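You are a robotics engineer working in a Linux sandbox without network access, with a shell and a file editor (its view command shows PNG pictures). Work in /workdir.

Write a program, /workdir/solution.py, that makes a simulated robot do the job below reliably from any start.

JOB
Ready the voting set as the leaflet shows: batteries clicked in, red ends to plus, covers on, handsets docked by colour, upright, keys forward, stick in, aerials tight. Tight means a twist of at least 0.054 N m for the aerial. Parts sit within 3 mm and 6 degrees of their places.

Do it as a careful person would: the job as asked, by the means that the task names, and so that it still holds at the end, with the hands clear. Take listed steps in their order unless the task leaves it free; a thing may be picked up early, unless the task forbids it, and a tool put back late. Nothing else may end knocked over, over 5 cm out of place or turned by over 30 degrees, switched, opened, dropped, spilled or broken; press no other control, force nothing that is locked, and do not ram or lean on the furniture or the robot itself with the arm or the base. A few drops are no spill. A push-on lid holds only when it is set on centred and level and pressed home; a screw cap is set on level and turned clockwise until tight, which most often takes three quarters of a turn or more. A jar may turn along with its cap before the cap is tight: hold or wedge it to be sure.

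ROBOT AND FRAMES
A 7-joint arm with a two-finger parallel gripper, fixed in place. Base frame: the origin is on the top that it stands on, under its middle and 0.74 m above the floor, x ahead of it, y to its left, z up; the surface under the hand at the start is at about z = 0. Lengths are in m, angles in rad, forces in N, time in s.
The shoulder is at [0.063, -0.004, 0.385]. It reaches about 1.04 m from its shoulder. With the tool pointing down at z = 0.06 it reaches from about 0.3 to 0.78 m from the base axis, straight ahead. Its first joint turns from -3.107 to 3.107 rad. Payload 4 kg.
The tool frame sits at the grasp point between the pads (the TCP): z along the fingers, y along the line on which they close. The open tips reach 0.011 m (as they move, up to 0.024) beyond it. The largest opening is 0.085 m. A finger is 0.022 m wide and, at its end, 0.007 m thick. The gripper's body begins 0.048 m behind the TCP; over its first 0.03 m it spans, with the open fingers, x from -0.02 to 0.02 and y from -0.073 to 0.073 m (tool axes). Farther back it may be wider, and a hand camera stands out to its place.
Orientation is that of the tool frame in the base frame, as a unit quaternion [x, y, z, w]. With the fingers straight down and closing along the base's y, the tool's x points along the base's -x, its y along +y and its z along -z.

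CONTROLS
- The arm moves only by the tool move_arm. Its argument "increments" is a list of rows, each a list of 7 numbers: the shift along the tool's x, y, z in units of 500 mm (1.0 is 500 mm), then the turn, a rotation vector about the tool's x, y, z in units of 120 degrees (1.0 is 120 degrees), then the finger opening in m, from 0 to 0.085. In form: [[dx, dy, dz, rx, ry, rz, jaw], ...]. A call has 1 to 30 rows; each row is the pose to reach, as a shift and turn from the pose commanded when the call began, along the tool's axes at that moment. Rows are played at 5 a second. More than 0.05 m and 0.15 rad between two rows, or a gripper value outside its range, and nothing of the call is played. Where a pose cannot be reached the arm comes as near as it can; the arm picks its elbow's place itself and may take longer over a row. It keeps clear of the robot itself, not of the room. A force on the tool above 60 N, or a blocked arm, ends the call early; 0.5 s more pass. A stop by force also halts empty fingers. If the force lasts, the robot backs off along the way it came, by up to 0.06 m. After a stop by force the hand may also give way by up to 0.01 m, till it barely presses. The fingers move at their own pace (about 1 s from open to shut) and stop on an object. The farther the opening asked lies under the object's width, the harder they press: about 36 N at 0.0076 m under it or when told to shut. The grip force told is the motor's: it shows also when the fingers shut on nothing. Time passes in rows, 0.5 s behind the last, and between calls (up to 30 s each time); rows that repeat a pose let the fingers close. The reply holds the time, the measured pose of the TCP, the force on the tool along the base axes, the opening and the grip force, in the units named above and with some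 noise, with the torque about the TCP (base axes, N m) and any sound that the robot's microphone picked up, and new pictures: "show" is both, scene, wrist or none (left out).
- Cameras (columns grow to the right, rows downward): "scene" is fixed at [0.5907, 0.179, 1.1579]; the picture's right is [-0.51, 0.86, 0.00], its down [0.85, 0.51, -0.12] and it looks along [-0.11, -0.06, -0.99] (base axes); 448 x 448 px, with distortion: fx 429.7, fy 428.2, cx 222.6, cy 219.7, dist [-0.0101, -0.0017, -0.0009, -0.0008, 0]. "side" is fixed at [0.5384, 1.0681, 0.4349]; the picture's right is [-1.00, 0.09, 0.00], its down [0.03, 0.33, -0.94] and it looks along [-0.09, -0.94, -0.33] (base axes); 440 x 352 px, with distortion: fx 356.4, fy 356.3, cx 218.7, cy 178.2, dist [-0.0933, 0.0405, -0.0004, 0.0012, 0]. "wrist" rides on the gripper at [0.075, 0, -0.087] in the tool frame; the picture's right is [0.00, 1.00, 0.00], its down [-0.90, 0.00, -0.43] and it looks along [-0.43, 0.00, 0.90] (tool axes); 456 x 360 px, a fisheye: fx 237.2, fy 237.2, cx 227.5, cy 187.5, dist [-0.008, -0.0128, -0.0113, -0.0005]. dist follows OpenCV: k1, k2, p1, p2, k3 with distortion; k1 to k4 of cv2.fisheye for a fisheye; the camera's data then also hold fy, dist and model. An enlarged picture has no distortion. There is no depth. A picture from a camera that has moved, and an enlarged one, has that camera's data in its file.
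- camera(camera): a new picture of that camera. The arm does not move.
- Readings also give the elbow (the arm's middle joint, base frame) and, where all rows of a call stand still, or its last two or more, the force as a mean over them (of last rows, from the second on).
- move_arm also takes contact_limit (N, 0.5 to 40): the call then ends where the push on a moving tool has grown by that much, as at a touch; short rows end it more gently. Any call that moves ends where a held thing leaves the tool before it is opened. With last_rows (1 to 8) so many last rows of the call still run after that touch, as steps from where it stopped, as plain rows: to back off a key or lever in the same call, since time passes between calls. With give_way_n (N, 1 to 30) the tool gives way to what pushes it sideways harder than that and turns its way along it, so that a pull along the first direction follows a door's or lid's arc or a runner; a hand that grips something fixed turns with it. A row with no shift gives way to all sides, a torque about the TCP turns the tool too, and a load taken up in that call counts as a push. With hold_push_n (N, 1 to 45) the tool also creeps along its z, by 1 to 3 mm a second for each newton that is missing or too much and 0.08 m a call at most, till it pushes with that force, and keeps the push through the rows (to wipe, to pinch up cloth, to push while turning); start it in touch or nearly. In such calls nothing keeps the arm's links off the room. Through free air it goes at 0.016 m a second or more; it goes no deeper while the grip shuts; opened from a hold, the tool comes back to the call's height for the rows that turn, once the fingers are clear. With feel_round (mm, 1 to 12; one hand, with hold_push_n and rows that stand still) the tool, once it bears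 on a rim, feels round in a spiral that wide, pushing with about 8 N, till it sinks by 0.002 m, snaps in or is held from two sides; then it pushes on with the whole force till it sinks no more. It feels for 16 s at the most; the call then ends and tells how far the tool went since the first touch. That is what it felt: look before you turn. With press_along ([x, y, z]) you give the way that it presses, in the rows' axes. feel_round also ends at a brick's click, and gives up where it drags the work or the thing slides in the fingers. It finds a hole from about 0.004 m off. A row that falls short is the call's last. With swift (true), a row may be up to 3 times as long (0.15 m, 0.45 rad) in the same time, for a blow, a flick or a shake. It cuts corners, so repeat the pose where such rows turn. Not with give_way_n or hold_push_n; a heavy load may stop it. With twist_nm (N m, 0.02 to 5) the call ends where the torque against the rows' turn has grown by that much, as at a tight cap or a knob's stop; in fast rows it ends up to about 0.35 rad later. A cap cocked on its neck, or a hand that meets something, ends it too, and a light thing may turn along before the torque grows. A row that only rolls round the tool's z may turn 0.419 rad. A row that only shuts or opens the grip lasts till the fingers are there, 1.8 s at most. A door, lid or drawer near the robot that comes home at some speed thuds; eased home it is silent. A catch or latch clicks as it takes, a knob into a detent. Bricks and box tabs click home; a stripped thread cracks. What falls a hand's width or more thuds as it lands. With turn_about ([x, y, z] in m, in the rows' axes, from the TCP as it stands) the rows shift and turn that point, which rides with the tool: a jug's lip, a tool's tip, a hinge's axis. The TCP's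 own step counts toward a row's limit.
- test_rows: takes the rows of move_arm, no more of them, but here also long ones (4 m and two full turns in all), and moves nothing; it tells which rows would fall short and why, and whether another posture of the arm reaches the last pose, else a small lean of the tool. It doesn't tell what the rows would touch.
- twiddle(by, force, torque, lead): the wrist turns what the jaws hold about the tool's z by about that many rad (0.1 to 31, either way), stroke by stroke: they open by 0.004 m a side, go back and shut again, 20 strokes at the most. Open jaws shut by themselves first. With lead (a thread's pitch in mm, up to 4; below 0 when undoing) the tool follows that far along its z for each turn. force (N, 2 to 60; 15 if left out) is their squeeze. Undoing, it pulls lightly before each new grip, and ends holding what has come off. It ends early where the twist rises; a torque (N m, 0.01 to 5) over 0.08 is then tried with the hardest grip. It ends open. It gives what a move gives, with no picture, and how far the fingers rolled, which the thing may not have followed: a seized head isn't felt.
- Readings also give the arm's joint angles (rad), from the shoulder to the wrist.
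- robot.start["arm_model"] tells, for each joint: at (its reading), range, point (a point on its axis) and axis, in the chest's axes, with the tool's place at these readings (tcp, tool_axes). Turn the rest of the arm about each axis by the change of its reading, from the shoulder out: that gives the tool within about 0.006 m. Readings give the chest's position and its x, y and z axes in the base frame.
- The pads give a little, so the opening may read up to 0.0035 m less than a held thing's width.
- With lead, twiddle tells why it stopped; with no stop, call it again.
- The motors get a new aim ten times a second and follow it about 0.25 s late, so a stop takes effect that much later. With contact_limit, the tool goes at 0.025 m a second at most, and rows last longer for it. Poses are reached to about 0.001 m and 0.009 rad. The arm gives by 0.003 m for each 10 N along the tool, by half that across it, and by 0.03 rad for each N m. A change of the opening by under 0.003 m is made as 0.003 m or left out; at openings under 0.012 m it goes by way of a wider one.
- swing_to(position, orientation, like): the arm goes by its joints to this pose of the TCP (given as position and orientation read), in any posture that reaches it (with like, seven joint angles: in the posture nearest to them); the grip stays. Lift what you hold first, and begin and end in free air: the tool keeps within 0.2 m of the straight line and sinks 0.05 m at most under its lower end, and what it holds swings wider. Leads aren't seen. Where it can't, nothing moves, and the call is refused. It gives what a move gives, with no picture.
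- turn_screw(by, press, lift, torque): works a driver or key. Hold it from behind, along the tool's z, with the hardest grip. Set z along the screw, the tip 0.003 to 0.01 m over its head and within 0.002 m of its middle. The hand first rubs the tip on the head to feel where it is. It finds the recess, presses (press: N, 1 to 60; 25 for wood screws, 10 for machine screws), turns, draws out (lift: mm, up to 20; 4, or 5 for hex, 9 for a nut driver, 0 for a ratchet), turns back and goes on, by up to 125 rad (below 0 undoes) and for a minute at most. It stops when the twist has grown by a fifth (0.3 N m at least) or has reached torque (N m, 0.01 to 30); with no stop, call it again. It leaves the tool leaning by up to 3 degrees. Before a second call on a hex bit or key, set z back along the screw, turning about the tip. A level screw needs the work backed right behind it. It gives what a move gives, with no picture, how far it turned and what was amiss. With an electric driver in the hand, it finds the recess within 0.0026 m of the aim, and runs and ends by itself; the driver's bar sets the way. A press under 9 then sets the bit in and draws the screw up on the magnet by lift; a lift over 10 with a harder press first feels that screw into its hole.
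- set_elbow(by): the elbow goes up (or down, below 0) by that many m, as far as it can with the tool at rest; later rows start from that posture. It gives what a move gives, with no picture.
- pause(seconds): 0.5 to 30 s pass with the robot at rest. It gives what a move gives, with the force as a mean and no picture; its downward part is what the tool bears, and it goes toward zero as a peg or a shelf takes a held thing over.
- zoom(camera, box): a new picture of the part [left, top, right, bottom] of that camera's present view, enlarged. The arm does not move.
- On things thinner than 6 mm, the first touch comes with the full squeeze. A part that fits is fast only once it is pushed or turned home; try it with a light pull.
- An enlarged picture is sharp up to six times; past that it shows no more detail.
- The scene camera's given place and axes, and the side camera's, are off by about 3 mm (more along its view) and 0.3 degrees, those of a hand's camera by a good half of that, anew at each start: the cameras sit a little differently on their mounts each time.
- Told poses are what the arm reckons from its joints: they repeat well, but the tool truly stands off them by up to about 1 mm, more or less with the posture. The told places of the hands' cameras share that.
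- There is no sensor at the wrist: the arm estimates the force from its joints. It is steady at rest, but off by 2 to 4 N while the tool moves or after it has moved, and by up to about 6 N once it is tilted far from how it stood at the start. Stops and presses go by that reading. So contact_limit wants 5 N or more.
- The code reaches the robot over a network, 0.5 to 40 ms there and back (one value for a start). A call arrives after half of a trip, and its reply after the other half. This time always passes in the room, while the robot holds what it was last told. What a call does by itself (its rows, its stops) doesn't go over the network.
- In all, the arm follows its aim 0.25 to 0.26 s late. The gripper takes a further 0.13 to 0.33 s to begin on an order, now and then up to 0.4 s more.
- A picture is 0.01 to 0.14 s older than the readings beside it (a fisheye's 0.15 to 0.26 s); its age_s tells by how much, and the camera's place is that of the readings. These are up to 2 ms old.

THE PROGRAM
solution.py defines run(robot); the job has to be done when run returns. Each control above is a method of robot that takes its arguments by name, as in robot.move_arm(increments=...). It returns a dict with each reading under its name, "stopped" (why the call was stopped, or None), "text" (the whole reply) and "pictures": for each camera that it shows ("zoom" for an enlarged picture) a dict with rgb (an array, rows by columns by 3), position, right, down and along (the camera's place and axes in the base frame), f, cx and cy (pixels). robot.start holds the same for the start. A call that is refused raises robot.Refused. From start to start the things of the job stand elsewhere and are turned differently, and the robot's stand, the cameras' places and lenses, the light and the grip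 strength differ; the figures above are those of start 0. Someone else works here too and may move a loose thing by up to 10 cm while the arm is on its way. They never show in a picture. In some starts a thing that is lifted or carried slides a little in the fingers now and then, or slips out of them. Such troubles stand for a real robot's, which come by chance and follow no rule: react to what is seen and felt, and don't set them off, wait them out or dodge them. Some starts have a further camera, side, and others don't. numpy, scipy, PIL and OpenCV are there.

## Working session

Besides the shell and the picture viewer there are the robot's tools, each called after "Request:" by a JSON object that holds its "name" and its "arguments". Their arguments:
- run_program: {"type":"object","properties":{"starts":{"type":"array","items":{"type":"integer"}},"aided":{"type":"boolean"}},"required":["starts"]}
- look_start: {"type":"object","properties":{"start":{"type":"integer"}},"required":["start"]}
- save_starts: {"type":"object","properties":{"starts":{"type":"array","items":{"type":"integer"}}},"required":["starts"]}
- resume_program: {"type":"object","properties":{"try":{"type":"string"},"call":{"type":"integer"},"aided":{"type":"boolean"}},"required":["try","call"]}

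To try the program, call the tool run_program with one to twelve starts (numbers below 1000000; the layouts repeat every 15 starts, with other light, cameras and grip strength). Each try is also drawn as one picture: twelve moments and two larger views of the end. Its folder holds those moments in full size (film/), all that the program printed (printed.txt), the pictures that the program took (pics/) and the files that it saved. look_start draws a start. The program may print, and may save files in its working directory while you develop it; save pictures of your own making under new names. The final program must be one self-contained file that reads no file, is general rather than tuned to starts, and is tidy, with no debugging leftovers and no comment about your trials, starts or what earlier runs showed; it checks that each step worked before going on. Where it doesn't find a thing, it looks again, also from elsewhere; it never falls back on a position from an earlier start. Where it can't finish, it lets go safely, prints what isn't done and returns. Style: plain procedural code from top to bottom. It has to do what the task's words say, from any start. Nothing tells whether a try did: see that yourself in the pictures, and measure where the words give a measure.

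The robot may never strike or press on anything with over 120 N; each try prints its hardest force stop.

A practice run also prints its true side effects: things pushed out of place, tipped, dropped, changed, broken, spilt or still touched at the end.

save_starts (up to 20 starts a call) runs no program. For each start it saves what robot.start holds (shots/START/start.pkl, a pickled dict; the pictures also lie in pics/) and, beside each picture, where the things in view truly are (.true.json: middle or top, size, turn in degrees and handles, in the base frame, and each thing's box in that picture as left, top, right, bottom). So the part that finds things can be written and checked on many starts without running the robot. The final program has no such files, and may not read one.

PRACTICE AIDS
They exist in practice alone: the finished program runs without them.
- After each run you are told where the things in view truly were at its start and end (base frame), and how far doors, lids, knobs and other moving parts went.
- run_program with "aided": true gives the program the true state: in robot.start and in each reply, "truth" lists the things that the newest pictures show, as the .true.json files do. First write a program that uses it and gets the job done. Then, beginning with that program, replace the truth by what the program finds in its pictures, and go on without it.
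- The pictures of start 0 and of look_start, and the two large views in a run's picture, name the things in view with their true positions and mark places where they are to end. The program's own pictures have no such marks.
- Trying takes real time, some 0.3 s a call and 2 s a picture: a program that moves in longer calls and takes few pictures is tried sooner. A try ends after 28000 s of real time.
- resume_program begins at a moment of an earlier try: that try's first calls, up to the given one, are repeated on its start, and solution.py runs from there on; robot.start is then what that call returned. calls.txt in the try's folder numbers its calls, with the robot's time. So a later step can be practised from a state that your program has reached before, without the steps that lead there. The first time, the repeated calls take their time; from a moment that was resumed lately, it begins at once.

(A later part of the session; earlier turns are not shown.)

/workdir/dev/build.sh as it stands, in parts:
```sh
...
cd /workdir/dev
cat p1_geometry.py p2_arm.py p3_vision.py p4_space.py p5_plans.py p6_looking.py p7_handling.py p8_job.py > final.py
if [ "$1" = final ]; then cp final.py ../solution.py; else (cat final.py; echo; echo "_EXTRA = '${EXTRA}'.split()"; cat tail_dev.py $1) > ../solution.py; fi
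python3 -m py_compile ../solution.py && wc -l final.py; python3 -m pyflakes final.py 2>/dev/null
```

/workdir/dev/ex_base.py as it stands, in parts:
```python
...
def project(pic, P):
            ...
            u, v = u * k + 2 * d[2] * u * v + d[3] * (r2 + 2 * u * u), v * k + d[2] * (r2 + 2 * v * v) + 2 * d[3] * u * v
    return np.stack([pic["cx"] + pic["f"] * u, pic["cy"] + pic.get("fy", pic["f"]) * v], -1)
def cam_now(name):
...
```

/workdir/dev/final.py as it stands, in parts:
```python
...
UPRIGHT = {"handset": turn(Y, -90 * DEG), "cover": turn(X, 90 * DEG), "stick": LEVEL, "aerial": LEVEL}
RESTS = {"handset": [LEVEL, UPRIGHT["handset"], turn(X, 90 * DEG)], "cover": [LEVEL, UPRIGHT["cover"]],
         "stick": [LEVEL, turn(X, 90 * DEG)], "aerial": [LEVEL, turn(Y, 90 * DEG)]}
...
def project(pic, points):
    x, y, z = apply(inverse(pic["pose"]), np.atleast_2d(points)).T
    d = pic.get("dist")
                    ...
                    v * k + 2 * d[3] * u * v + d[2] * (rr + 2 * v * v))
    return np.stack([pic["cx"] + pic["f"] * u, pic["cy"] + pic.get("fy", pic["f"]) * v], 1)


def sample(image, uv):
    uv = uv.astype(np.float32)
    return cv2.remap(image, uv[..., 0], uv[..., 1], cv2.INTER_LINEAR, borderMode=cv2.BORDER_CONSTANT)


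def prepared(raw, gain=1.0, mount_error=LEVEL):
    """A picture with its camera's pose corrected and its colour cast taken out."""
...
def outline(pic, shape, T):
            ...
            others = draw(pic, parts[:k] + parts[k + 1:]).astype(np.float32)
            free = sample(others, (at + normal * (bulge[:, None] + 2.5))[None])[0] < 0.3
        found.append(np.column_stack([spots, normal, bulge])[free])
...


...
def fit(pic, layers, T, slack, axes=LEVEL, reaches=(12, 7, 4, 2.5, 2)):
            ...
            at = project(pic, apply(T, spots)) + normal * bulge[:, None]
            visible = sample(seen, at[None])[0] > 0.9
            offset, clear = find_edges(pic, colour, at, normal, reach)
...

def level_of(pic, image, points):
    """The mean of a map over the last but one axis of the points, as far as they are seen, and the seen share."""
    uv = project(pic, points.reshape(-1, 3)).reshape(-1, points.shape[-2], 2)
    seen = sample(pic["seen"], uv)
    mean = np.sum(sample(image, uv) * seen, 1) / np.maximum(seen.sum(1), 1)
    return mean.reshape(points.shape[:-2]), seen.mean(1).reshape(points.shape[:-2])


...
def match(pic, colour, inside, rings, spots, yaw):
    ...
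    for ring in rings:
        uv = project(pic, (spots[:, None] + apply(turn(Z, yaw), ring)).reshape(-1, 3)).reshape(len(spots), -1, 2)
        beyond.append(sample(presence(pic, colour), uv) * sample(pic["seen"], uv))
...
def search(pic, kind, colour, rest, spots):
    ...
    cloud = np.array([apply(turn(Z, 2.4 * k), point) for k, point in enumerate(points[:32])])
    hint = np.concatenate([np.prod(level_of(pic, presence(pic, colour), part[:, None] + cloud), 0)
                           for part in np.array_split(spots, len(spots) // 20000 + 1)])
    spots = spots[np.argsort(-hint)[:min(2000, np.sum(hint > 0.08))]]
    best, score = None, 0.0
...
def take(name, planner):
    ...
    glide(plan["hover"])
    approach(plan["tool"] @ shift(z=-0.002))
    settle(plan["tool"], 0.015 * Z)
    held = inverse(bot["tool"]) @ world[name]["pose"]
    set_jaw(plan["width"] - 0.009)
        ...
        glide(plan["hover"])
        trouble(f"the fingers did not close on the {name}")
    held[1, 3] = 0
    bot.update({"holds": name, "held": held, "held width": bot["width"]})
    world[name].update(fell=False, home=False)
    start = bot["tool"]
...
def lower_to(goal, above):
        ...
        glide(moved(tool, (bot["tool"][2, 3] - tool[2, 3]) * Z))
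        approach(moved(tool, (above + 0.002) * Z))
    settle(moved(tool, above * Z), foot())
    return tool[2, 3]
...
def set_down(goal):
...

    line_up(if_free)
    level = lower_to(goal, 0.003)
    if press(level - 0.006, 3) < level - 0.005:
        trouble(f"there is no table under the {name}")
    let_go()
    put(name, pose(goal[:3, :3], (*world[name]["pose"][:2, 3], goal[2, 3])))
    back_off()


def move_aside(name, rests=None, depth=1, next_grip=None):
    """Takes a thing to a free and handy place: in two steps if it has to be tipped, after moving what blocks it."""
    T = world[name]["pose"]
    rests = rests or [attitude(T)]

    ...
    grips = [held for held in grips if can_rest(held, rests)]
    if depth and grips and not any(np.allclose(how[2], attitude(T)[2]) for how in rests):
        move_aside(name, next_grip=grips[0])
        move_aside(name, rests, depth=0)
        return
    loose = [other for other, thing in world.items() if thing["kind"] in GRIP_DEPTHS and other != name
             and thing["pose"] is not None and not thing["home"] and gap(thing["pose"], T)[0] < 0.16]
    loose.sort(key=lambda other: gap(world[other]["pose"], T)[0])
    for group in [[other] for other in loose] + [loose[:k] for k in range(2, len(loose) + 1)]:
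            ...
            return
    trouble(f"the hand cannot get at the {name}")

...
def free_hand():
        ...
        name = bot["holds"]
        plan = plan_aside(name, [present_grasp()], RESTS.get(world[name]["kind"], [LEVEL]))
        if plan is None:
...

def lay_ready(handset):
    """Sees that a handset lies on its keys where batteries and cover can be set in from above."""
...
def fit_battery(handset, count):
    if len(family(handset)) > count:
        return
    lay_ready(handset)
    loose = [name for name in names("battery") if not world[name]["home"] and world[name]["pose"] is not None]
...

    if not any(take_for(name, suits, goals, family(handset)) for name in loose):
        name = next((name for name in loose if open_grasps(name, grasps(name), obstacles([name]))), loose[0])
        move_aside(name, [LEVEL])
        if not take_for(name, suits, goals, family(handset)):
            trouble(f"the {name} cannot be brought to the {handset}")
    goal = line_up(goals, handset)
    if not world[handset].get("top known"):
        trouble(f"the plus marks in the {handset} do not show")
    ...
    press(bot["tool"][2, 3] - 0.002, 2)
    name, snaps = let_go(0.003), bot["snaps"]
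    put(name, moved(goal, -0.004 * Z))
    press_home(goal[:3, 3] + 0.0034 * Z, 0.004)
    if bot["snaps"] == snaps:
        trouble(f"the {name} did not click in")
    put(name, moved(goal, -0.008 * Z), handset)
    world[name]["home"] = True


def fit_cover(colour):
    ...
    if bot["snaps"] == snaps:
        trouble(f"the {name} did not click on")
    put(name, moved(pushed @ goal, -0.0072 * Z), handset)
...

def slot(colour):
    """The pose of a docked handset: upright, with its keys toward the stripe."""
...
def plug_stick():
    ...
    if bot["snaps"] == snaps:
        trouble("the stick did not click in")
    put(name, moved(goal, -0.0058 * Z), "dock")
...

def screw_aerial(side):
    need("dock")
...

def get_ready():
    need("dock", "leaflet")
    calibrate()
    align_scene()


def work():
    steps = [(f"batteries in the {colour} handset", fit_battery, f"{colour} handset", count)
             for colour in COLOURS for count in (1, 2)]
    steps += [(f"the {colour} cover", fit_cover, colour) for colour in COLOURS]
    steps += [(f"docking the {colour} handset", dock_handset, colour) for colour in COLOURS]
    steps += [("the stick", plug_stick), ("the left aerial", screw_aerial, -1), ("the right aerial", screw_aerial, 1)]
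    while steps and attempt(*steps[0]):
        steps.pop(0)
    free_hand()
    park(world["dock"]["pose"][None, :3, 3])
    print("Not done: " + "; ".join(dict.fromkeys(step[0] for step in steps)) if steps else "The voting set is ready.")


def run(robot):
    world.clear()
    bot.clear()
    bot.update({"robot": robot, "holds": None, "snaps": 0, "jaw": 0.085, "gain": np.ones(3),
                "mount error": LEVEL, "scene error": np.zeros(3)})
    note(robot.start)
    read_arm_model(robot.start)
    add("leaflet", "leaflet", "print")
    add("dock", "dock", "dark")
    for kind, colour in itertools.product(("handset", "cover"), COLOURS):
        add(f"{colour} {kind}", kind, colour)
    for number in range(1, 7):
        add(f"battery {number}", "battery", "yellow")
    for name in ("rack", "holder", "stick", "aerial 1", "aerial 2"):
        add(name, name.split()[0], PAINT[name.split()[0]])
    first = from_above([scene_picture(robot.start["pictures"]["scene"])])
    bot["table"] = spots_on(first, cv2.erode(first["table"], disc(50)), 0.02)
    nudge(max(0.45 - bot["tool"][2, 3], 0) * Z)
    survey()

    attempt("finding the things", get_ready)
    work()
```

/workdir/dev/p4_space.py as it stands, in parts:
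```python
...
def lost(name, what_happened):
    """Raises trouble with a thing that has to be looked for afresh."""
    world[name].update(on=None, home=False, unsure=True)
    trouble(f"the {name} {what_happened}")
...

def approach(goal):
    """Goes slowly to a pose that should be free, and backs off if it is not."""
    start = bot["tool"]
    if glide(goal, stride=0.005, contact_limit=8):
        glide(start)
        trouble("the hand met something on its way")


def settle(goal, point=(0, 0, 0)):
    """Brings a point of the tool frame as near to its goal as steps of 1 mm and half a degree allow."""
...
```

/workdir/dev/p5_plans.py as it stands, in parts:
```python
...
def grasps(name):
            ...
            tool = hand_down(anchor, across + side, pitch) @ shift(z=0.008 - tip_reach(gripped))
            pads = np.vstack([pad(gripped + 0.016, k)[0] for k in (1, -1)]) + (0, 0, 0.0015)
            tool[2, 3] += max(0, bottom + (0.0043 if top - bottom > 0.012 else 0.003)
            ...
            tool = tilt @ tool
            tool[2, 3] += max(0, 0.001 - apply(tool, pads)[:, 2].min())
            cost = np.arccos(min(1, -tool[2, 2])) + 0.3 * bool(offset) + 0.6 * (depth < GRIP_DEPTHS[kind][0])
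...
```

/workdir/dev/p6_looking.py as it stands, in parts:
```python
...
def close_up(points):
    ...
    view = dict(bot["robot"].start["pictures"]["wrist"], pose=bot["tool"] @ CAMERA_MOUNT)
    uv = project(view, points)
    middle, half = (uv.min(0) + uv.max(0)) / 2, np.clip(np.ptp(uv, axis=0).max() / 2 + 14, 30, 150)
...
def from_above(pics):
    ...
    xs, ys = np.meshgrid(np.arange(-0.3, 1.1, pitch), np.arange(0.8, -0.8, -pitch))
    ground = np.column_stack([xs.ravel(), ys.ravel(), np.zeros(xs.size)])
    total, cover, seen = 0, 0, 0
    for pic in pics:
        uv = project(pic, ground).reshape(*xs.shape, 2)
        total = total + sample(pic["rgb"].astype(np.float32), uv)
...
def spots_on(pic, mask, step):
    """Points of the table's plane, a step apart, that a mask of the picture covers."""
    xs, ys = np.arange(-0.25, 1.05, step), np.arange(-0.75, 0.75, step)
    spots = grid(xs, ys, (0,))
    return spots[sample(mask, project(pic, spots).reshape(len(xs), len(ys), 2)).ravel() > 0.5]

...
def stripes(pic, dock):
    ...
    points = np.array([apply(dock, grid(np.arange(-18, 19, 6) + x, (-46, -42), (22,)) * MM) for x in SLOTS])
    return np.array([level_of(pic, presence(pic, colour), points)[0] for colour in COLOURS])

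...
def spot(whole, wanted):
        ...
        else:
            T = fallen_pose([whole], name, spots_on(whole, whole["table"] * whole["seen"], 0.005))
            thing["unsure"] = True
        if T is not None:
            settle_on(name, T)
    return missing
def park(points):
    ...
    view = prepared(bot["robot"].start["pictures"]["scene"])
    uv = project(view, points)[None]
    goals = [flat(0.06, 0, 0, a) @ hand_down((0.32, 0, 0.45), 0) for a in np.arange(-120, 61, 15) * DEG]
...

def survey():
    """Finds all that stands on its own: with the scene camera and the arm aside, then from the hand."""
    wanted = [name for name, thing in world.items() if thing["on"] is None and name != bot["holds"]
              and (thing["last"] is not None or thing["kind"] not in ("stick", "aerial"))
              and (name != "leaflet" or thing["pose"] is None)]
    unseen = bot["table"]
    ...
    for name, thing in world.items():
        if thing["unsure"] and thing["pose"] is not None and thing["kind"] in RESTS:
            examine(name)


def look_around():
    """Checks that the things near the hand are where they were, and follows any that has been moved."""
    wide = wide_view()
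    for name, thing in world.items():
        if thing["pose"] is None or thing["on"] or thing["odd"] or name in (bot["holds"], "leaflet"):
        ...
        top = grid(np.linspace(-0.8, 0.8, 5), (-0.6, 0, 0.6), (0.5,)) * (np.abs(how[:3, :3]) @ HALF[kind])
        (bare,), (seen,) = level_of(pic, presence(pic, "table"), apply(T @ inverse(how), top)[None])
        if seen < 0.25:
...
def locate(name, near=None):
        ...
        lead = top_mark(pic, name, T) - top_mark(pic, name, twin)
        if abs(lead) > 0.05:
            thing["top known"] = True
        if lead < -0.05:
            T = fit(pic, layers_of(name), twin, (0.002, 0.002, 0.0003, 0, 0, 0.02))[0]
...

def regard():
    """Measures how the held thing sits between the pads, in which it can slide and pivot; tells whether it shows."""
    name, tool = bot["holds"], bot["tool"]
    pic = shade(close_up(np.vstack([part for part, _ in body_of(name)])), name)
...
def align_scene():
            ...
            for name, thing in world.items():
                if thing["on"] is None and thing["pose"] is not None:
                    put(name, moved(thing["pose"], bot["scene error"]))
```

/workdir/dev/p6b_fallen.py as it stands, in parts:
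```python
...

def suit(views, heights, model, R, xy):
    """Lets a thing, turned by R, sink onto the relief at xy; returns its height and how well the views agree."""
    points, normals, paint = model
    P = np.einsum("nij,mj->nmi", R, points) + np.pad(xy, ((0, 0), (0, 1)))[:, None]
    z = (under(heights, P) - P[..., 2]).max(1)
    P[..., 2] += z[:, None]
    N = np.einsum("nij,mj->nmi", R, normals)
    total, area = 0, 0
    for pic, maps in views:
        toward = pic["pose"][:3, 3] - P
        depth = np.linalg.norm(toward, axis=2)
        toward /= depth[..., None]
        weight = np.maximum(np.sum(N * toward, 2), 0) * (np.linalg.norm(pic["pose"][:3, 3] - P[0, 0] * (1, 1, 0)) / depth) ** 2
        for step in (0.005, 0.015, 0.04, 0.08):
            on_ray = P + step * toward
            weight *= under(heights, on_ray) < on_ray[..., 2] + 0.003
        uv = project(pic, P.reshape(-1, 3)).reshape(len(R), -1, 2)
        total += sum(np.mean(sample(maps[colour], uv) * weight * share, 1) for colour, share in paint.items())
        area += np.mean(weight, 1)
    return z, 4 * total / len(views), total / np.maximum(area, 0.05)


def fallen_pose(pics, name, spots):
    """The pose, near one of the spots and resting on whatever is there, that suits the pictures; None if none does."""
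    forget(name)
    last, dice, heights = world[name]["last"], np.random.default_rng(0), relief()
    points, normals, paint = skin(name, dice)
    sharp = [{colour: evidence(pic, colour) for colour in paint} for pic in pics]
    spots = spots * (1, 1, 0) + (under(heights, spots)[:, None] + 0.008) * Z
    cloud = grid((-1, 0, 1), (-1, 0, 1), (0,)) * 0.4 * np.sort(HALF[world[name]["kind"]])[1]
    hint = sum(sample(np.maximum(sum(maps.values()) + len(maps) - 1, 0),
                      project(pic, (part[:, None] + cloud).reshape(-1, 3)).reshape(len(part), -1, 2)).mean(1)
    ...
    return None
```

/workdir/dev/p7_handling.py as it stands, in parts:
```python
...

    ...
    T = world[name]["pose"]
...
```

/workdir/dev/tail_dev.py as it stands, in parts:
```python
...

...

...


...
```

```bash
cd /workdir/dev; cat > e2.py <<'EOF'
from ed import *
func('p3_vision.py', 'sample', '''
def sample(image, uv):
    rows = np.resize(uv.astype(np.float32), (uv.size // 1000 + 1, 500, 2))
    values = cv2.remap(image, rows, None, cv2.INTER_LINEAR, borderMode=cv2.BORDER_CONSTANT)
    return values.reshape(-1, *image.shape[2:])[:uv.size // 2].reshape(uv.shape[:-1] + image.shape[2:])
''')
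sub('p3_vision.py', 'x, y, z = apply(inverse(pic["pose"]), np.atleast_2d(points)).T', 'x, y, z = np.moveaxis(apply(inverse(pic["pose"]), points), -1, 0)')
sub('p3_vision.py', 'pic.get("fy", pic["f"]) * v], 1)', 'pic.get("fy", pic["f"]) * v], -1)')
sub('p3_vision.py', 'sample(others, (at + normal * (bulge[:, None] + 2.5))[None])[0] < 0.3', 'sample(others, at + normal * (bulge[:, None] + 2.5)) < 0.3')
sub('p3_vision.py', 'sample(seen, at[None])[0] > 0.9', 'sample(seen, at) > 0.9')
func('p3_vision.py', 'level_of', '''
def level_of(pic, image, points):
    """The mean of a map over the last but one axis of the points, as far as they are seen, and the seen share."""
    uv = project(pic, points)
    seen = sample(pic["seen"], uv)
    return np.sum(sample(image, uv) * seen, -1) / np.maximum(seen.sum(-1), 1), seen.mean(-1)
''')
sub('p3_vision.py', 'uv = project(pic, (spots[:, None] + apply(turn(Z, yaw), ring)).reshape(-1, 3)).reshape(len(spots), -1, 2)', 'uv = project(pic, spots[:, None] + apply(turn(Z, yaw), ring))')
sub('p3_vision.py', '''    hint = np.concatenate([np.prod(level_of(pic, presence(pic, colour), part[:, None] + cloud), 0)
                           for part in np.array_split(spots, len(spots) // 20000 + 1)])
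''', '''    hint = np.prod(level_of(pic, presence(pic, colour), spots[:, None] + cloud), 0)
''')
sub('p6_looking.py', '''    ground = np.column_stack([xs.ravel(), ys.ravel(), np.zeros(xs.size)])''', '''    ground = np.dstack([xs, ys, np.zeros_like(xs)])''')
sub('p6_looking.py', '''project(pic, ground).reshape(*xs.shape, 2)''', '''project(pic, ground)''')
sub('p6_looking.py', '''    xs, ys = np.arange(-0.25, 1.05, step), np.arange(-0.75, 0.75, step)
    spots = grid(xs, ys, (0,))
    return spots[sample(mask, project(pic, spots).reshape(len(xs), len(ys), 2)).ravel() > 0.5]''', '''    spots = grid(np.arange(-0.25, 1.05, step), np.arange(-0.75, 0.75, step), (0,))
    return spots[sample(mask, project(pic, spots)) > 0.5]''')
sub('p6_looking.py', 'uv = project(view, points)[None]', 'uv = project(view, points)')
sub('p6_looking.py', '(bare,), (seen,) = level_of(pic, presence(pic, "table"), apply(T @ inverse(how), top)[None])', 'bare, seen = level_of(pic, presence(pic, "table"), apply(T @ inverse(how), top))')
sub('p6_looking.py', '''        if abs(lead) > 0.05:
            thing["top known"] = True
''', '''        thing["top known"] = thing.get("top known") or abs(lead) > 0.05
''')

func('p6b_fallen.py', 'suit', '''
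def suit(views, heights, model, R, xy):
    """Lets a thing, turned by R, sink onto the relief at xy.

    Returns its height, how much of it the views bear out, and how much of it they should show.
    """
    points, normals, paint = model
    P = points @ R.transpose(0, 2, 1) + np.pad(xy, ((0, 0), (0, 1)))[:, None]
    z = (under(heights, P) - P[..., 2]).max(1)
    P[..., 2] += z[:, None]
    support, area = 0, 0
    for pic, maps in views:
        toward = pic["pose"][:3, 3] - P
        depth = np.linalg.norm(toward, axis=2)
        toward /= depth[..., None]
        weight = np.maximum(np.sum(normals @ R.transpose(0, 2, 1) * toward, 2), 0) * (np.median(depth[:, 0]) / depth) ** 2
        for step in (0.005, 0.015, 0.04, 0.08):
            on_ray = P + step * toward
            weight *= under(heights, on_ray) < on_ray[..., 2] + 0.003
        uv = project(pic, P)
        support += sum(np.mean(sample(maps[colour], uv) * weight * share, 1) for colour, share in paint.items())
        area += np.mean(weight, 1)
    return z, 4 * support / len(views), 4 * area / len(views)
''')
func('p6b_fallen.py', 'fallen_pose', '''
def fallen_pose(pics, name, spots):
    """The pose, near one of the spots and resting on whatever is there, that suits the pictures; None if none does."""
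    forget(name)
    half, dice, heights = HALF[world[name]["kind"]], np.random.default_rng(0), relief()
    points, normals, paint = skin(name, dice)
    sharp = [{colour: evidence(pic, colour) for colour in paint} for pic in pics]
    spots = spots + np.outer(under(heights, spots) + 0.008, Z)
    cloud = spots[:, None] + grid((-1, 0, 1), (-1, 0, 1), (0,)) * 0.4 * np.median(half)
    hint = sum(np.maximum(sample(maps[world[name]["colour"]], project(pic, cloud)), 0).mean(1)
               for pic, maps in zip(pics, sharp)) ** 3
    if hint.sum() < 0.01:
        return None
    xy = spots[dice.choice(len(spots), 4000, p=hint / hint.sum()), :2]
    R = (Rotation.from_rotvec(np.outer(dice.uniform(0, 2 * np.pi, 4000), Z)).as_matrix()
         @ np.array(FACES)[dice.integers(6, size=4000), :3, :3])
    flips = np.array([turn(axis, np.pi)[:3, :3] for axis in (X, Y, Z)])
    brood = 1
    for spread, kept in zip(np.geomspace(0.008, 0.0004, 28), np.geomspace(200, 6, 28).astype(int)):
        count = min(len(points), 60 + 100000 // len(R))
        views = [(pic, {colour: cv2.GaussianBlur(m, (0, 0), min(8, 0.3 + 0.3 * spread * pic["f"] / pic["pose"][2, 3]))
                        for colour, m in maps.items()}) for pic, maps in zip(pics, sharp)]
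        model = points[:count], normals[:count], {colour: share[:count] for colour, share in paint.items()}
        z, support, area = suit(views, heights, model, R, xy)
        aloft = z - half[np.abs(R[:, 2]).argmax(1)] - under(heights, xy)
        score = support - 4 * np.maximum(aloft, 0) + 0.005 * np.sum(R * world[name]["last"][:3, :3], (1, 2))
        best = score.reshape(-1, brood).argmax(1) + np.arange(0, len(R), brood)
        best = best[np.argsort(-score[best])[:kept]]
        T, sure = pose(R[best[0]], (*xy[best[0]], z[best[0]])), support[best[0]] > 0.06 + 0.3 * area[best[0]]
        brood = 10
        R, xy = np.repeat(R[best], brood, 0), np.repeat(xy[best], brood, 0)
        R[1::brood] = [levelled(pose(option))[:3, :3] for option in R[1::brood]]
        R[2::brood] = R[2::brood] @ flips[dice.integers(3, size=kept)]
        strays = dice.normal(0, spread, (len(R), 5)) * (np.arange(len(R)) % brood > 2)[:, None]
        strays[:, 2:4] *= dice.integers(2, size=(len(R), 1))
        R, xy = Rotation.from_rotvec(strays[:, 2:] / half.max()).as_matrix() @ R, xy + 0.7 * strays[:, :2]
    return T if sure else None


def examine(name):
    """Measures a thing that may lie anyhow, and what it lies on, in pictures from two sides."""
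    thing = world[name]
    before, half = thing["pose"], HALF[thing["kind"]]
    centre = before[:3, 3]
    options = grid(range(0, 360, 45), (0, -20, 25, 50), (0, 0.07))
    views = np.array([hand_down(centre, a * DEG, pitch * DEG) @ shift(z=-0.06 - half.max() - back)
                      for a, pitch, back in options])
    sights = (views @ CAMERA_MOUNT)[:, :3, 3] - centre
    q, cost = passable([[view, view] for view in views], hand_balls(0.085) + [0, 0, 0, 0.012], obstacles())
    cost += np.abs(options) @ (0, 0.01, 6)
    cost += 2 * (distance(centre + sights[:, None] * np.linspace(0.08, 0.8, 20)[:, None], 0, obstacles([name])) < 0)
    sights /= np.linalg.norm(sights, axis=1, keepdims=True)
    pics = []
    while len(pics) < 2 and cost.min() < np.inf:
        k = np.argmin(cost + 0.1 * np.abs(q - bot["joints"]).max(1))
        travel(views[k], q[k])
        set_jaw(0.085)
        pics.append(close_up(centre + grid((-1, 1), (-1, 1), (-0.3, 0.3)) * (half.max() + 0.03)))
        cost += 12 * np.maximum(sights @ sights[k] - 0.75, 0)
    if not pics:
        trouble(f"the {name} lies out of reach")
    for other, near in world.items():
        if near["pose"] is not None and not (near["on"] or near["odd"] or near["unsure"] or other == "leaflet"):
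            if distance(centre[None, None], half.max(), [(near["pose"], HALF[near["kind"]])])[0] < 0.01:
                for pic in pics:
                    T = best_fit(shade(pic, other), other, [near["pose"]], (0.003, 0.003, 0, 0, 0, 0.03))
                    put(other, near["pose"] if T is None else T)
    T = fallen_pose(pics, name, spots_round(before, 0, 0.035, 0.005))
    if T is not None:
        T = unrolled(thing["kind"], T)
        rest_height = np.abs(levelled(T)[2, :3]) @ half
        thing.update({"unsure": False, "top known": False,
                      "odd": gap(T, levelled(T))[1] > 0.14 or T[2, 3] > rest_height + 0.0035})
        put(name, T if thing["odd"] else pose(levelled(T)[:3, :3], (*T[:2, 3], rest_height)))


def unrolled(kind, T):
    """The pose with a lying battery or aerial rolled so that its y axis is level."""
    k = np.argmax(HALF[kind])
    if kind not in ("battery", "aerial") or abs(T[2, k]) > 0.75:
        return T
    axis, across = T[:3, k], unit(np.cross(Z, T[:3, k]))
    axes = [axis, across, np.cross(axis, across)] if k == 0 else [np.cross(across, axis), across, axis]
    return pose(np.array(axes).T, T[:3, 3])
''')

# ---------------- handling
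func('p4_space.py', 'approach', '''
def approach(goal):
    """Goes slowly to a pose that should be free; tells whether it got there or nearly, and backs off if not."""
    start = bot["tool"]
    if glide(goal, stride=0.005, contact_limit=8) and gap(bot["tool"], goal)[0] > 0.004:
        glide(start)
        return False
    return True
''')
sub('p7_handling.py', '''        look_around()
        locate(name)
    else:''', '''        look_around()
        if not world[name]["odd"]:
            locate(name)
    else:''')
sub('p7_handling.py', '''    approach(plan["tool"] @ shift(z=-0.002))
    settle(plan["tool"], 0.015 * Z)
''', '''    if not approach(plan["tool"] @ shift(z=0 if world[name]["odd"] else -0.002)):
        lost(name, "could not be reached: the hand met something")
    if bot["stopped"]:
        nudge(0.001 * Z)
    else:
        settle(plan["tool"], 0.015 * Z)
''')
sub('p7_handling.py', '''        trouble(f"the fingers did not close on the {name}")''', '''        lost(name, "was not between the fingers")''')
sub('p7_handling.py', '''world[name].update(fell=False, home=False)''', '''world[name].update(odd=False, home=False)''')
sub('p7_handling.py', '''        regard()
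        look_around()
''', '''        world[name]["unsure"] = not regard()
        if target and world[name]["unsure"]:
            trouble(f"the {name} has moved in the fingers")
        look_around()
''')
sub('p7_handling.py', '''        approach(moved(tool, (above + 0.002) * Z))
''', '''        if not approach(moved(tool, (above + 0.002) * Z)):
            trouble(f"the {bot['holds']} met something on its way down")
''')
sub('p7_handling.py', '''    line_up(if_free)
    level = lower_to(goal, 0.003)
    if press(level - 0.006, 3) < level - 0.005:
        trouble(f"there is no table under the {name}")
    let_go()
    put(name, pose(goal[:3, :3], (*world[name]["pose"][:2, 3], goal[2, 3])))
    back_off()
''', '''    line_up(if_free)
    tool = goal @ inverse(bot["held"])
    glide(moved(tool, (bot["tool"][2, 3] - tool[2, 3]) * Z))
    if not glide(moved(tool, 0.005 * Z), stride=0.005, contact_limit=8):
        settle(moved(tool, 0.003 * Z), foot())
        press(tool[2, 3] - 0.016, 3)
    astray = abs(bot["tool"][2, 3] - tool[2, 3]) > 0.004
    let_go()
    put(name, pose(goal[:3, :3], (*world[name]["pose"][:2, 3], goal[2, 3])))
    back_off()
    if astray or world[name]["unsure"]:
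        lost(name, "was not held as it seemed")
''')
sub('p7_handling.py', '''    if depth and grips and not any(np.allclose(how[2], attitude(T)[2]) for how in rests):
        move_aside(name, next_grip=grips[0])
        move_aside(name, rests, depth=0)
        return
    loose = [other for other, thing in world.items() if thing["kind"] in GRIP_DEPTHS and other != name
             and thing["pose"] is not None and not thing["home"] and gap(thing["pose"], T)[0] < 0.16]
''', '''    if depth and not any(np.allclose(how[2], attitude(T)[2]) for how in rests):
        if grips:
            move_aside(name, next_grip=grips[0])
        else:
            move_aside(name, [how for how in RESTS[world[name]["kind"]] if abs(how[2] @ rests[0][2]) < 0.5])
        move_aside(name, rests, depth=not grips)
        return
    loose = [other for other, thing in world.items() if thing["kind"] in RESTS and other != name
             and thing["pose"] is not None and gap(thing["pose"], T)[0] < 0.16
             and (thing["kind"] == "handset" or not thing["home"])]
''')
sub('p7_handling.py', '''    trouble(f"the hand cannot get at the {name}")''', '''    lost(name, "lies where the hand cannot get at it")''')
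sub('p7_handling.py', '''RESTS.get(world[name]["kind"], [LEVEL]))''', '''RESTS[world[name]["kind"]])''')

# ---------------- job
sub('p8_job.py', 'UPRIGHT["handset"]', 'UPRIGHT', 0)
func('p8_job.py', 'lay_ready', '''
def over(handset):
    """The handiest pose of the hand above a handset's bay, its posture and its cost."""
    paths = [[world[handset]["pose"] @ hand_down((0.003, 0, z), a) for z in (0.085, 0.025)] for a in (0, np.pi)]
    q, cost = passable(paths, hand_balls(0.066), obstacles(family(handset)))
    k = np.argmin(cost + 0.05 * np.abs(q - bot["joints"]).max(1))
    return paths[k][0], q[k], cost[k]


def look_into(handset):
    hover, q, cost = over(handset)
    if cost == np.inf:
        trouble(f"the hand cannot get over the {handset}")
    set_jaw(min(bot["jaw"], 0.066))
    travel(hover, q)
    look_around()
    locate(handset)


def lay_ready(handset):
    """Sees that a handset lies on its keys where batteries and cover can be set in from above."""
    need(handset)
    if world[handset]["pose"][2, 2] < 0.9 or over(handset)[2] > 0.8:
        move_aside(handset, [LEVEL])
    if not world[handset].get("top known"):
        look_into(handset)


def click_battery(name, handset, cell):
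    """Presses home a battery that lies loose in a cell."""
    snaps = bot["snaps"]
    put(name, moved(cell, 0.004 * Z))
    press_home(cell[:3, 3] + 0.0114 * Z, 0.004)
    if bot["snaps"] == snaps:
        world[name]["balked"] = world[name].get("balked", 0) + 1
        lost(name, "did not click in")
    put(name, cell, handset)
    world[name].update(home=True, odd=False)
''')
sub('p8_job.py', '''    name, snaps = let_go(0.003), bot["snaps"]
    put(name, moved(goal, -0.004 * Z))
    press_home(goal[:3, 3] + 0.0034 * Z, 0.004)
    if bot["snaps"] == snaps:
        trouble(f"the {name} did not click in")
    put(name, moved(goal, -0.008 * Z), handset)
    world[name]["home"] = True
''', '''    click_battery(let_go(0.003), handset, moved(goal, -0.008 * Z))
''')
sub('p8_job.py', '''    if len(family(handset)) > count:
        return
''', '''    if 2 - len(cells(handset)) >= count:
        return
''')
sub('p8_job.py', '''    if not any(take_for(name, suits, goals, family(handset)) for name in loose):
        name = next((name for name in loose if open_grasps(name, grasps(name), obstacles([name]))), loose[0])
''', '''    if not any(take_for(name, suits, goals, family(handset)) for name in loose if not stands(name)):
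        name = next((name for name in loose if open_grasps(name, grasps(name), obstacles([name]))), loose[0])
''')
sub('p8_job.py', '''        trouble(f"the {name} did not click on")''', '''        lost(name, "did not click on")''')
sub('p8_job.py', '''        trouble("the stick did not click in")''', '''        lost(name, "did not click in")''')
sub('p8_job.py', '''    if not take_for(name, suits, goals, family(handset)):
        move_aside(name, [LEVEL])
        if not take_for(name, suits, goals, family(handset)):
            trouble(f"the {name} cannot be brought to its handset")''', '''    if world[name]["pose"][2, 2] < 0.9 or not take_for(name, suits, goals, family(handset)):
        move_aside(name, [LEVEL])
        if not take_for(name, suits, goals, family(handset)):
            trouble(f"the {name} cannot be brought to its handset")''')
sub('p8_job.py', '''def slot(colour):''', '''def draw_dock_near():
    """Slides the dock a little, by the wall of its middle slot, if a stud is too far for the upright hand."""
    def reach(dock):
        return np.linalg.norm(apply(dock, STUDS)[:, :2] - bot["points"][1, :2], axis=1).max()

    need("dock")
    if reach(world["dock"]["pose"]) < 0.716 or len(family("dock")) > 1:
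        return
    steps = np.arange(-36, 37, 4) * MM
    moves = sorted(grid(steps, steps, np.arange(-12, 13, 4) * DEG), key=lambda move: np.linalg.norm(move * (1, 1, 0.12)))
    moves = [flat(x, y, 0, a) for x, y, a in moves if np.hypot(x, y) < 0.037]
    grips = [hand_down((0, -0.0442, 0.008 + tip_reach(0.0316)), a) for a in (0, np.pi)]
    dock = world["dock"]["pose"]
    moves = [move for move in moves if reach(dock @ move) < 0.71]
    move = next((move for move in moves if room(dock @ move, thing_balls("dock"), obstacles(["dock"]))[0] > 0.006), None)
    if move is None:
        move_aside(min((name for name in names("handset") if not stands(name)),
                       key=lambda name: gap(world[name]["pose"], dock @ (moves or [LEVEL])[0])[0]), [UPRIGHT])
        trouble("there was no room to draw the dock nearer")
    paths = [[dock @ shift(z=0.07) @ grip, dock @ grip, dock @ move @ grip] for grip in grips]
    q, cost = passable(paths, hand_balls(0.044), obstacles(["dock"]))
    if cost.min() == np.inf:
        trouble("the hand cannot get at the dock")
    grip = grips[cost.argmin()]
    set_jaw(0.044)
    travel(paths[cost.argmin()][0], q[cost.argmin()])
    look_around()
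    locate("dock", dock[:3, 3])
    dock = world["dock"]["pose"]
    glide(dock @ shift(z=0.05) @ grip)
    if not approach(dock @ grip):
        trouble("the hand met something at the dock")
    set_jaw(0.028)
    glide(dock @ move @ grip, stride=0.003, contact_limit=20)
    put("dock", levelled(pose(bot["tool"][:3, :3], (*bot["tool"][:2, 3], (dock @ grip)[2, 3])) @ inverse(grip)))
    set_jaw(0.044)
    nudge(0.07 * Z, stride=0.015)
    locate("dock", dock[:3, 3])


def slot(colour):''')
func('p8_job.py', 'screw_aerial', '''
def twiddle(by, torque):
    """Turns the aerial between the fingers; returns how far they rolled and why they stopped."""
    reply = note(bot["robot"].twiddle(by=by, force=25, torque=torque, lead=float(np.sign(by))))
    bot["jaw"] = bot["width"]
    return abs(float(reply["text"].split("fingers rolled:")[1].split()[0])), reply["stopped"] or ""


def screw_aerial(stud):
    if any(world[name]["home"] and world[name]["seat"][:2, 3] @ stud[:2] > 0 for name in names("aerial")):
        return
    need("dock")
    loose = [name for name in names("aerial") if not world[name]["home"] and world[name]["pose"] is not None]
    if not loose:
        trouble("no further aerial has been found")
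    name = min(loose, key=lambda name: np.linalg.norm(world[name]["pose"][:2, 3]))

    def goals():
        return [(world["dock"]["pose"] @ flat(*stud + 0.0515 * Z, a * DEG), 0) for a in range(0, 360, 45)]

    if world[name]["pose"][2, 2] < 0.9 or not take_for(name, straight, goals):
        move_aside(name, [LEVEL])
        if not take_for(name, straight, goals):
            trouble(f"the {name} cannot be brought to its stud")
    goal = line_up(goals, "dock")
    lower_to(goal, 0.02)
    locate("dock", goal[:3, 3])
    goal = min(goals(), key=lambda option: gap(option[0], goal)[1])[0]
    feel_in(goal, 0.003, 2.5)
    level = (goal @ inverse(bot["held"]))[2, 3]
    if press(level - 0.004, 3) < level - 0.003:
        nudge(0.03 * Z, stride=0.01)
        trouble(f"the {name} misses its stud")
    bot["holds"] = None
    turned, stops, why = 0.0, 0, ""
    while stops < 2 and turned < 40 and "nothing" not in why:
        rolled, why = twiddle(15, 0.1 if stops else 0.08)
        turned += rolled + 0.2
        stops = 0 if "twist" not in why else 1 + stops * (rolled < 0.5)
    if stops < 2 or turned < 15:
        if "nothing" not in why:
            twiddle(-min(turned + 3, 31), 0.3)
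        set_jaw(0.002)
        bot["holds"] = name
        nudge(0.03 * Z, stride=0.005, contact_limit=10)
        trouble(f"the {name} does not screw on")
    set_jaw(0.024)
    put(name, moved(goal, -0.0045 * Z), "dock")
    world[name]["home"] = True
    nudge(0.055 * Z, stride=0.015)


def put_right():
    """Clicks in or leaves what has fallen into its place, and sets down on the table what else lies awry."""
    for name in sorted((name for name in world if world[name]["odd"] and world[name]["pose"] is not None),
                       key=lambda name: -extent(name)[1]):
        thing = world[name]
        for handset in names("handset") if thing["kind"] == "battery" and thing.get("balked", 0) < 2 else ():
            for k, (cell, _) in enumerate(cells(handset) if world[handset]["pose"] is not None else ()):
                off = inverse(cell) @ thing["pose"]
                if np.linalg.norm(off[:3, 3] - 0.004 * Z) < 0.005 and off[0, 0] > 0.98 and thing["odd"]:
                    look_into(handset)
                    click_battery(name, handset, cells(handset)[k][0])
        if thing["kind"] == "handset" and world[f"{thing['colour']} cover"]["home"] and world["dock"]["pose"] is not None:
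            if np.all(np.less(gap(thing["pose"], slot(thing["colour"])), (0.004, 0.15))):
                put(name, slot(thing["colour"]), "dock")
                thing.update(home=True, odd=False)
        if thing["odd"]:
            move_aside(name)
''')
func('p8_job.py', 'attempt', '')
func('p8_job.py', 'get_ready', '''
def get_ready():
    if not bot["calibrated"]:
        need("dock", "leaflet")
        calibrate()
        align_scene()
        bot["calibrated"] = True
''')
func('p8_job.py', 'work', '''
def work():
    """Goes through the steps; after trouble it frees the hand, looks again and takes up what is not done."""
    steps = [("finding the things", get_ready)]
    steps += [(f"batteries in the {colour} handset", fit_battery, f"{colour} handset", count)
              for colour in COLOURS for count in (1, 2)]
    steps += [(f"the {colour} cover", fit_cover, colour) for colour in COLOURS]
    steps += [("bringing the dock within reach", draw_dock_near)]
    steps += [(f"docking the {colour} handset", dock_handset, colour) for colour in COLOURS]
    steps += [("the stick", plug_stick), ("the left aerial", screw_aerial, STUDS[0]),
              ("the right aerial", screw_aerial, STUDS[1])]
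    left, setbacks = steps, []
    while left and setbacks.count(len(left)) < 8:
        try:
            free_hand()
            if bot["look again"]:
                survey()
                put_right()
            for k, (_, step, *arguments) in enumerate(steps):
                left = steps[k:] if len(steps) - k < len(left) else left
                step(*arguments)
            left = []
        except (RuntimeError, bot["robot"].Refused) as why:
            print(f"{left[0][0]}: {why}")
            setbacks.append(len(left))
            bot["look again"] = True
    return [step[0] for step in left]


def finish():
    """Leaves the hand empty and clear of the things."""
    try:
        free_hand()
        park(bot["table"])
    except (RuntimeError, bot["robot"].Refused) as why:
        print(f"clearing the hand: {why}")
        if bot["holds"]:
            nudge(-bot["tool"][2, 3] * Z, stride=0.005, contact_limit=6)
            let_go()
            back_off()
''')
sub('p8_job.py', '''    survey()

    attempt("finding the things", get_ready)
    work()
''', '''    left = work()
    finish()
    print("Not done: " + "; ".join(dict.fromkeys(left)) if left else "The voting set is ready.")
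''')
sub('p8_job.py', '''"mount error": LEVEL, "scene error": np.zeros(3)})''', '''"mount error": LEVEL, "scene error": np.zeros(3), "calibrated": False, "look again": True})''')
sub('build.sh', 'p6_looking.py', 'p6_looking.py p6b_fallen.py')

sub('tail_dev.py', '"plug_stick screw_aerial calibrate align_scene spot trouble let_go")', '"plug_stick screw_aerial calibrate align_scene trouble let_go examine draw_dock_near")')
sub('tail_dev.py', '''for _n in ("survey park take line_up press feel_in set_down move_aside press_home free_hand fit_battery fit_cover dock_handset "''', '''for _n in ("survey take line_up press feel_in set_down move_aside press_home "''')
sub('tail_dev.py', '''"plug_stick screw_aerial calibrate align_scene trouble let_go examine draw_dock_near")''', '''"calibrate trouble let_go examine")''')
sub('tail_dev.py', '''    bot["robot"] = robot
    _state["calls"] = call''', '''    bot["robot"] = robot
    bot.update({"calibrated": True, "look again": False})
    for t in world.values():
        t.setdefault("odd", False), t.setdefault("unsure", False)
    _state["calls"] = call''')
sub('tail_dev.py', '''class _Robot:''', '''_fallen_pose = fallen_pose
_falls = open("falls.pkl", "wb")


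def fallen_pose(pics, name, spots):
    state = pickle.dumps(({k: v for k, v in bot.items() if k != "robot"}, world))
    t0 = time.process_time()
    T = _fallen_pose(pics, name, spots)
    _state["n"] += 1
    ims = []
    for pic in pics:
        im = np.clip(pic["image"] * (0.6 + 0.4 * pic["seen"][..., None]), 0, 255).astype(np.uint8)
        if T is not None:
            for P, _ in placed(SHAPES[world[name]["kind"]], T):
                cv2.polylines(im, [cv2.convexHull(project(pic, P).astype(np.int32))], True, (255, 0, 255), 1)
            for k, c in ((0, (255, 0, 0)), (2, (0, 255, 255))):
                a, b = project(pic, apply(T, [(0, 0, 0), np.eye(3)[k] * 0.02])).astype(int)
                cv2.line(im, tuple(map(int, a)), tuple(map(int, b)), c, 1)
            if len(pics) == 1 and "table" in pic:
                u, v = np.clip(project(pic, T[:3, 3]).astype(int), 100, 830)
                im = im[v - 100:v + 100, u - 100:u + 100]
        ims.append(cv2.resize(im, (500, 500)))
    cv2.imwrite(f"f{_state['n']:03d}.jpg", np.hstack(ims)[..., ::-1])
    truth = [t for t in _state.get("truth", []) if world[name]["kind"] in t["name"] and (world[name]["colour"] not in COLOURS or world[name]["colour"] in t["name"])]
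    near = (T if T is not None else world[name]["last"])[:3, 3]
    truth = min(truth, key=lambda t: np.linalg.norm(t["centre"] - near)) if truth else None
    log(f"fallen f{_state['n']:03d}", name, show(T), "yaw %.0f tilt %.0f" % (yaw_of(T) / DEG, np.arccos(T[2, 2]) / DEG) if T is not None else "",
        "truth", truth and (truth["centre"], truth["yaw"], truth["tilt"]), "%.1fs" % (time.process_time() - t0))
    pickle.dump(([{k: (v.astype(np.float16) if k in ("image", "seen") else v) for k, v in pic.items() if k not in ("hsv", "maps", "rgb", "table")} for pic in pics], name, spots.astype(np.float32), state, truth), _falls)
    _falls.flush()
    return T


class _Robot:''')
sub('tail_dev.py', '''                return getattr(self._robot, name)(**k)
''', '''                reply = getattr(self._robot, name)(**k)
                if reply.get("truth"):
                    t = reply["truth"]
                    t = t if isinstance(t, list) else t.get("things", t)
                    _state["truth"] = t + [o for o in _state.get("truth", []) if o["name"] not in [n["name"] for n in t]]
                return reply
''')
sub('tail_dev.py', '''    _pics.close()''', '''    _pics.close()
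    _falls.close()''')
EOF
python3 e2.py; ./build.sh; grep -n "wrapped\|\"fell\"\|UPRIGHT\[" final.py
```

```text
2128 final.py
```

```bash
cd /workdir/dev; cat > e3.py <<'EOF'
from ed import *
sub('p6_looking.py', '''            thing["unsure"] = True
        if T is not None:
            settle_on''', '''            thing["unsure"] |= T is not None
        if T is not None:
            settle_on''')
sub('p6_looking.py', '''thing["pose"] is not None and thing["kind"] in RESTS:
            examine''', '''thing["pose"] is not None:
            examine''')
sub('p4_space.py', 'update(on=None, home=False, unsure=True)', 'update(on=None, home=False, unsure=world[name]["kind"] in RESTS)')
sub('p7_handling.py', '''    if depth and not any(np.allclose(how[2], attitude(T)[2]) for how in rests):
        if grips:
            move_aside(name, next_grip=grips[0])
        else:
            move_aside(name, [how for how in RESTS[world[name]["kind"]] if abs(how[2] @ rests[0][2]) < 0.5])
        move_aside(name, rests, depth=not grips)
        return
''', '''    if depth and grips and not any(np.allclose(how[2], attitude(T)[2]) for how in rests):
        move_aside(name, next_grip=grips[0])
        move_aside(name, rests, depth=0)
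        return
    halfway = [how for how in RESTS[world[name]["kind"]] if abs(how[2] @ rests[0][2]) + abs(how[2] @ attitude(T)[2]) < 0.5]
    if depth > 1 and halfway and not grips:
        move_aside(name, halfway, depth=1)
        move_aside(name, rests, depth=1)
        return
''')
sub('p7_handling.py', 'def move_aside(name, rests=None, depth=1, next_grip=None):', 'def move_aside(name, rests=None, depth=2, next_grip=None):')
sub('p7_handling.py', 'in two steps if it has to be tipped', 'in several steps if it has to be tipped')
sub('p8_job.py', '''            if bot["look again"]:
                survey()
                put_right()
''', '''            survey()
            put_right()
''')
sub('p8_job.py', '''            bot["look again"] = True
''', '')
sub('p8_job.py', ''', "look again": True})''', '})')
sub('p8_job.py', '''min((name for name in names("handset") if not stands(name)),
                       key=lambda name: gap(world[name]["pose"], dock @ (moves or [LEVEL])[0])[0]), [UPRIGHT])''', '''min(names("handset"), key=lambda name: gap(world[name]["pose"], dock)[0]), [UPRIGHT])''')
sub('p8_job.py', '''    need("dock")
    if reach(''', '''    need("dock", *names("handset"))
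    if reach(''')
sub('p5_plans.py', '''np.vstack([pad(gripped + 0.016, k)[0] for k in (1, -1)]) + (0, 0, 0.0015)''', '''np.vstack([pad(gripped + spread, k)[0] for spread in (0, 0.016) for k in (1, -1)])''')
sub('p5_plans.py', 'max(0, 0.001 - apply(tool, pads)', 'max(0, 0.002 - apply(tool, pads)')
sub('tail_dev.py', '''    bot.update({"calibrated": True, "look again": False})
''', '''    bot.update({"calibrated": True})
    global survey
    if skip_survey:
        real = survey

        def survey():
            global survey
            survey = real
''')
sub('tail_dev.py', 'def _restore(robot, folder, call):', 'def _restore(robot, folder, call, skip_survey=True):')
EOF
python3 e3.py
cat > drops.py <<'EOF'

def _recover(after):
    for _ in range(4):
        try:
            free_hand(); survey(); put_right(); after()
            return True
        except (RuntimeError, bot["robot"].Refused) as why:
            pass
    log("GAVE UP")


def _drop_test(name, support, dice, height=None, tilt=0, spread=0.6):
    log("TEST", name, "on", support)
    def planner():
        options = open_grasps(name, grasps(name), obstacles(family(name)))
        return options[0] if options else None
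    try:
        if take(name, planner) is None:
            log("no grasp"); return
        S = world[support]["pose"] if support else shift(*free_spots(name)[0])
        p = apply(S, dice.uniform(-spread, spread, 3) * HALF[world[support]["kind"]] * (1, 1, 0)) if support else S[:3, 3].copy()
        p[2] = (extent(support)[1] if support else 0) + (height or dice.uniform(0.03, 0.07)) + (bot["tool"][2, 3] - extent(name)[0])
        for yaw in dice.permutation(24) * 15 * DEG:
            goal = hand_down(p, yaw, tilt * DEG)
            (q,), (cost,) = passable([[goal, goal]], load_balls(), obstacles(family(name)))
            if cost < 1.5:
                travel(goal, q)
                break
        let_go(0.012); play([LEVEL] * 3)
        lost(name, "dropped for the test")
    except (RuntimeError, bot["robot"].Refused):
        pass

    def after():
        need(name)
        if world[name]["pose"][2, 2] < 0.9 and not world[name]["home"]:
            move_aside(name, [LEVEL])
    _recover(after)
EOF
cat drops.py > x.py; cat >> x.py <<'EOF'


def work():
    survey(); get_ready()
    dice = np.random.default_rng(int(bot["at"][0] * 1000) % 1000)
    near = lambda kind: sorted(names(kind), key=lambda n: abs(np.linalg.norm(world[n]["pose"][:2, 3]) - 0.5) if world[n]["pose"] is not None and not world[n]["home"] else 9)
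    h = near("handset")[0]
    c = h.replace("handset", "cover")
    _drop_test(near("battery")[0], h, dice, spread=0.3)
    _drop_test(c, h, dice, spread=0.3)
    _drop_test(near("battery")[0], "rack", dice)
    _drop_test(near("cover")[0], "dock", dice, spread=1.0)
    _drop_test(near("battery")[0], "dock", dice, spread=0.9)
    _drop_test(near("cover")[0], None, dice, height=0.1, tilt=50)
    _drop_test(near("handset")[0], None, dice, height=0.06, tilt=45)
    _drop_test(near("handset")[0], "dock", dice, spread=1.0)
    return []
EOF
./build.sh x.py
```

```text
2127 final.py
```

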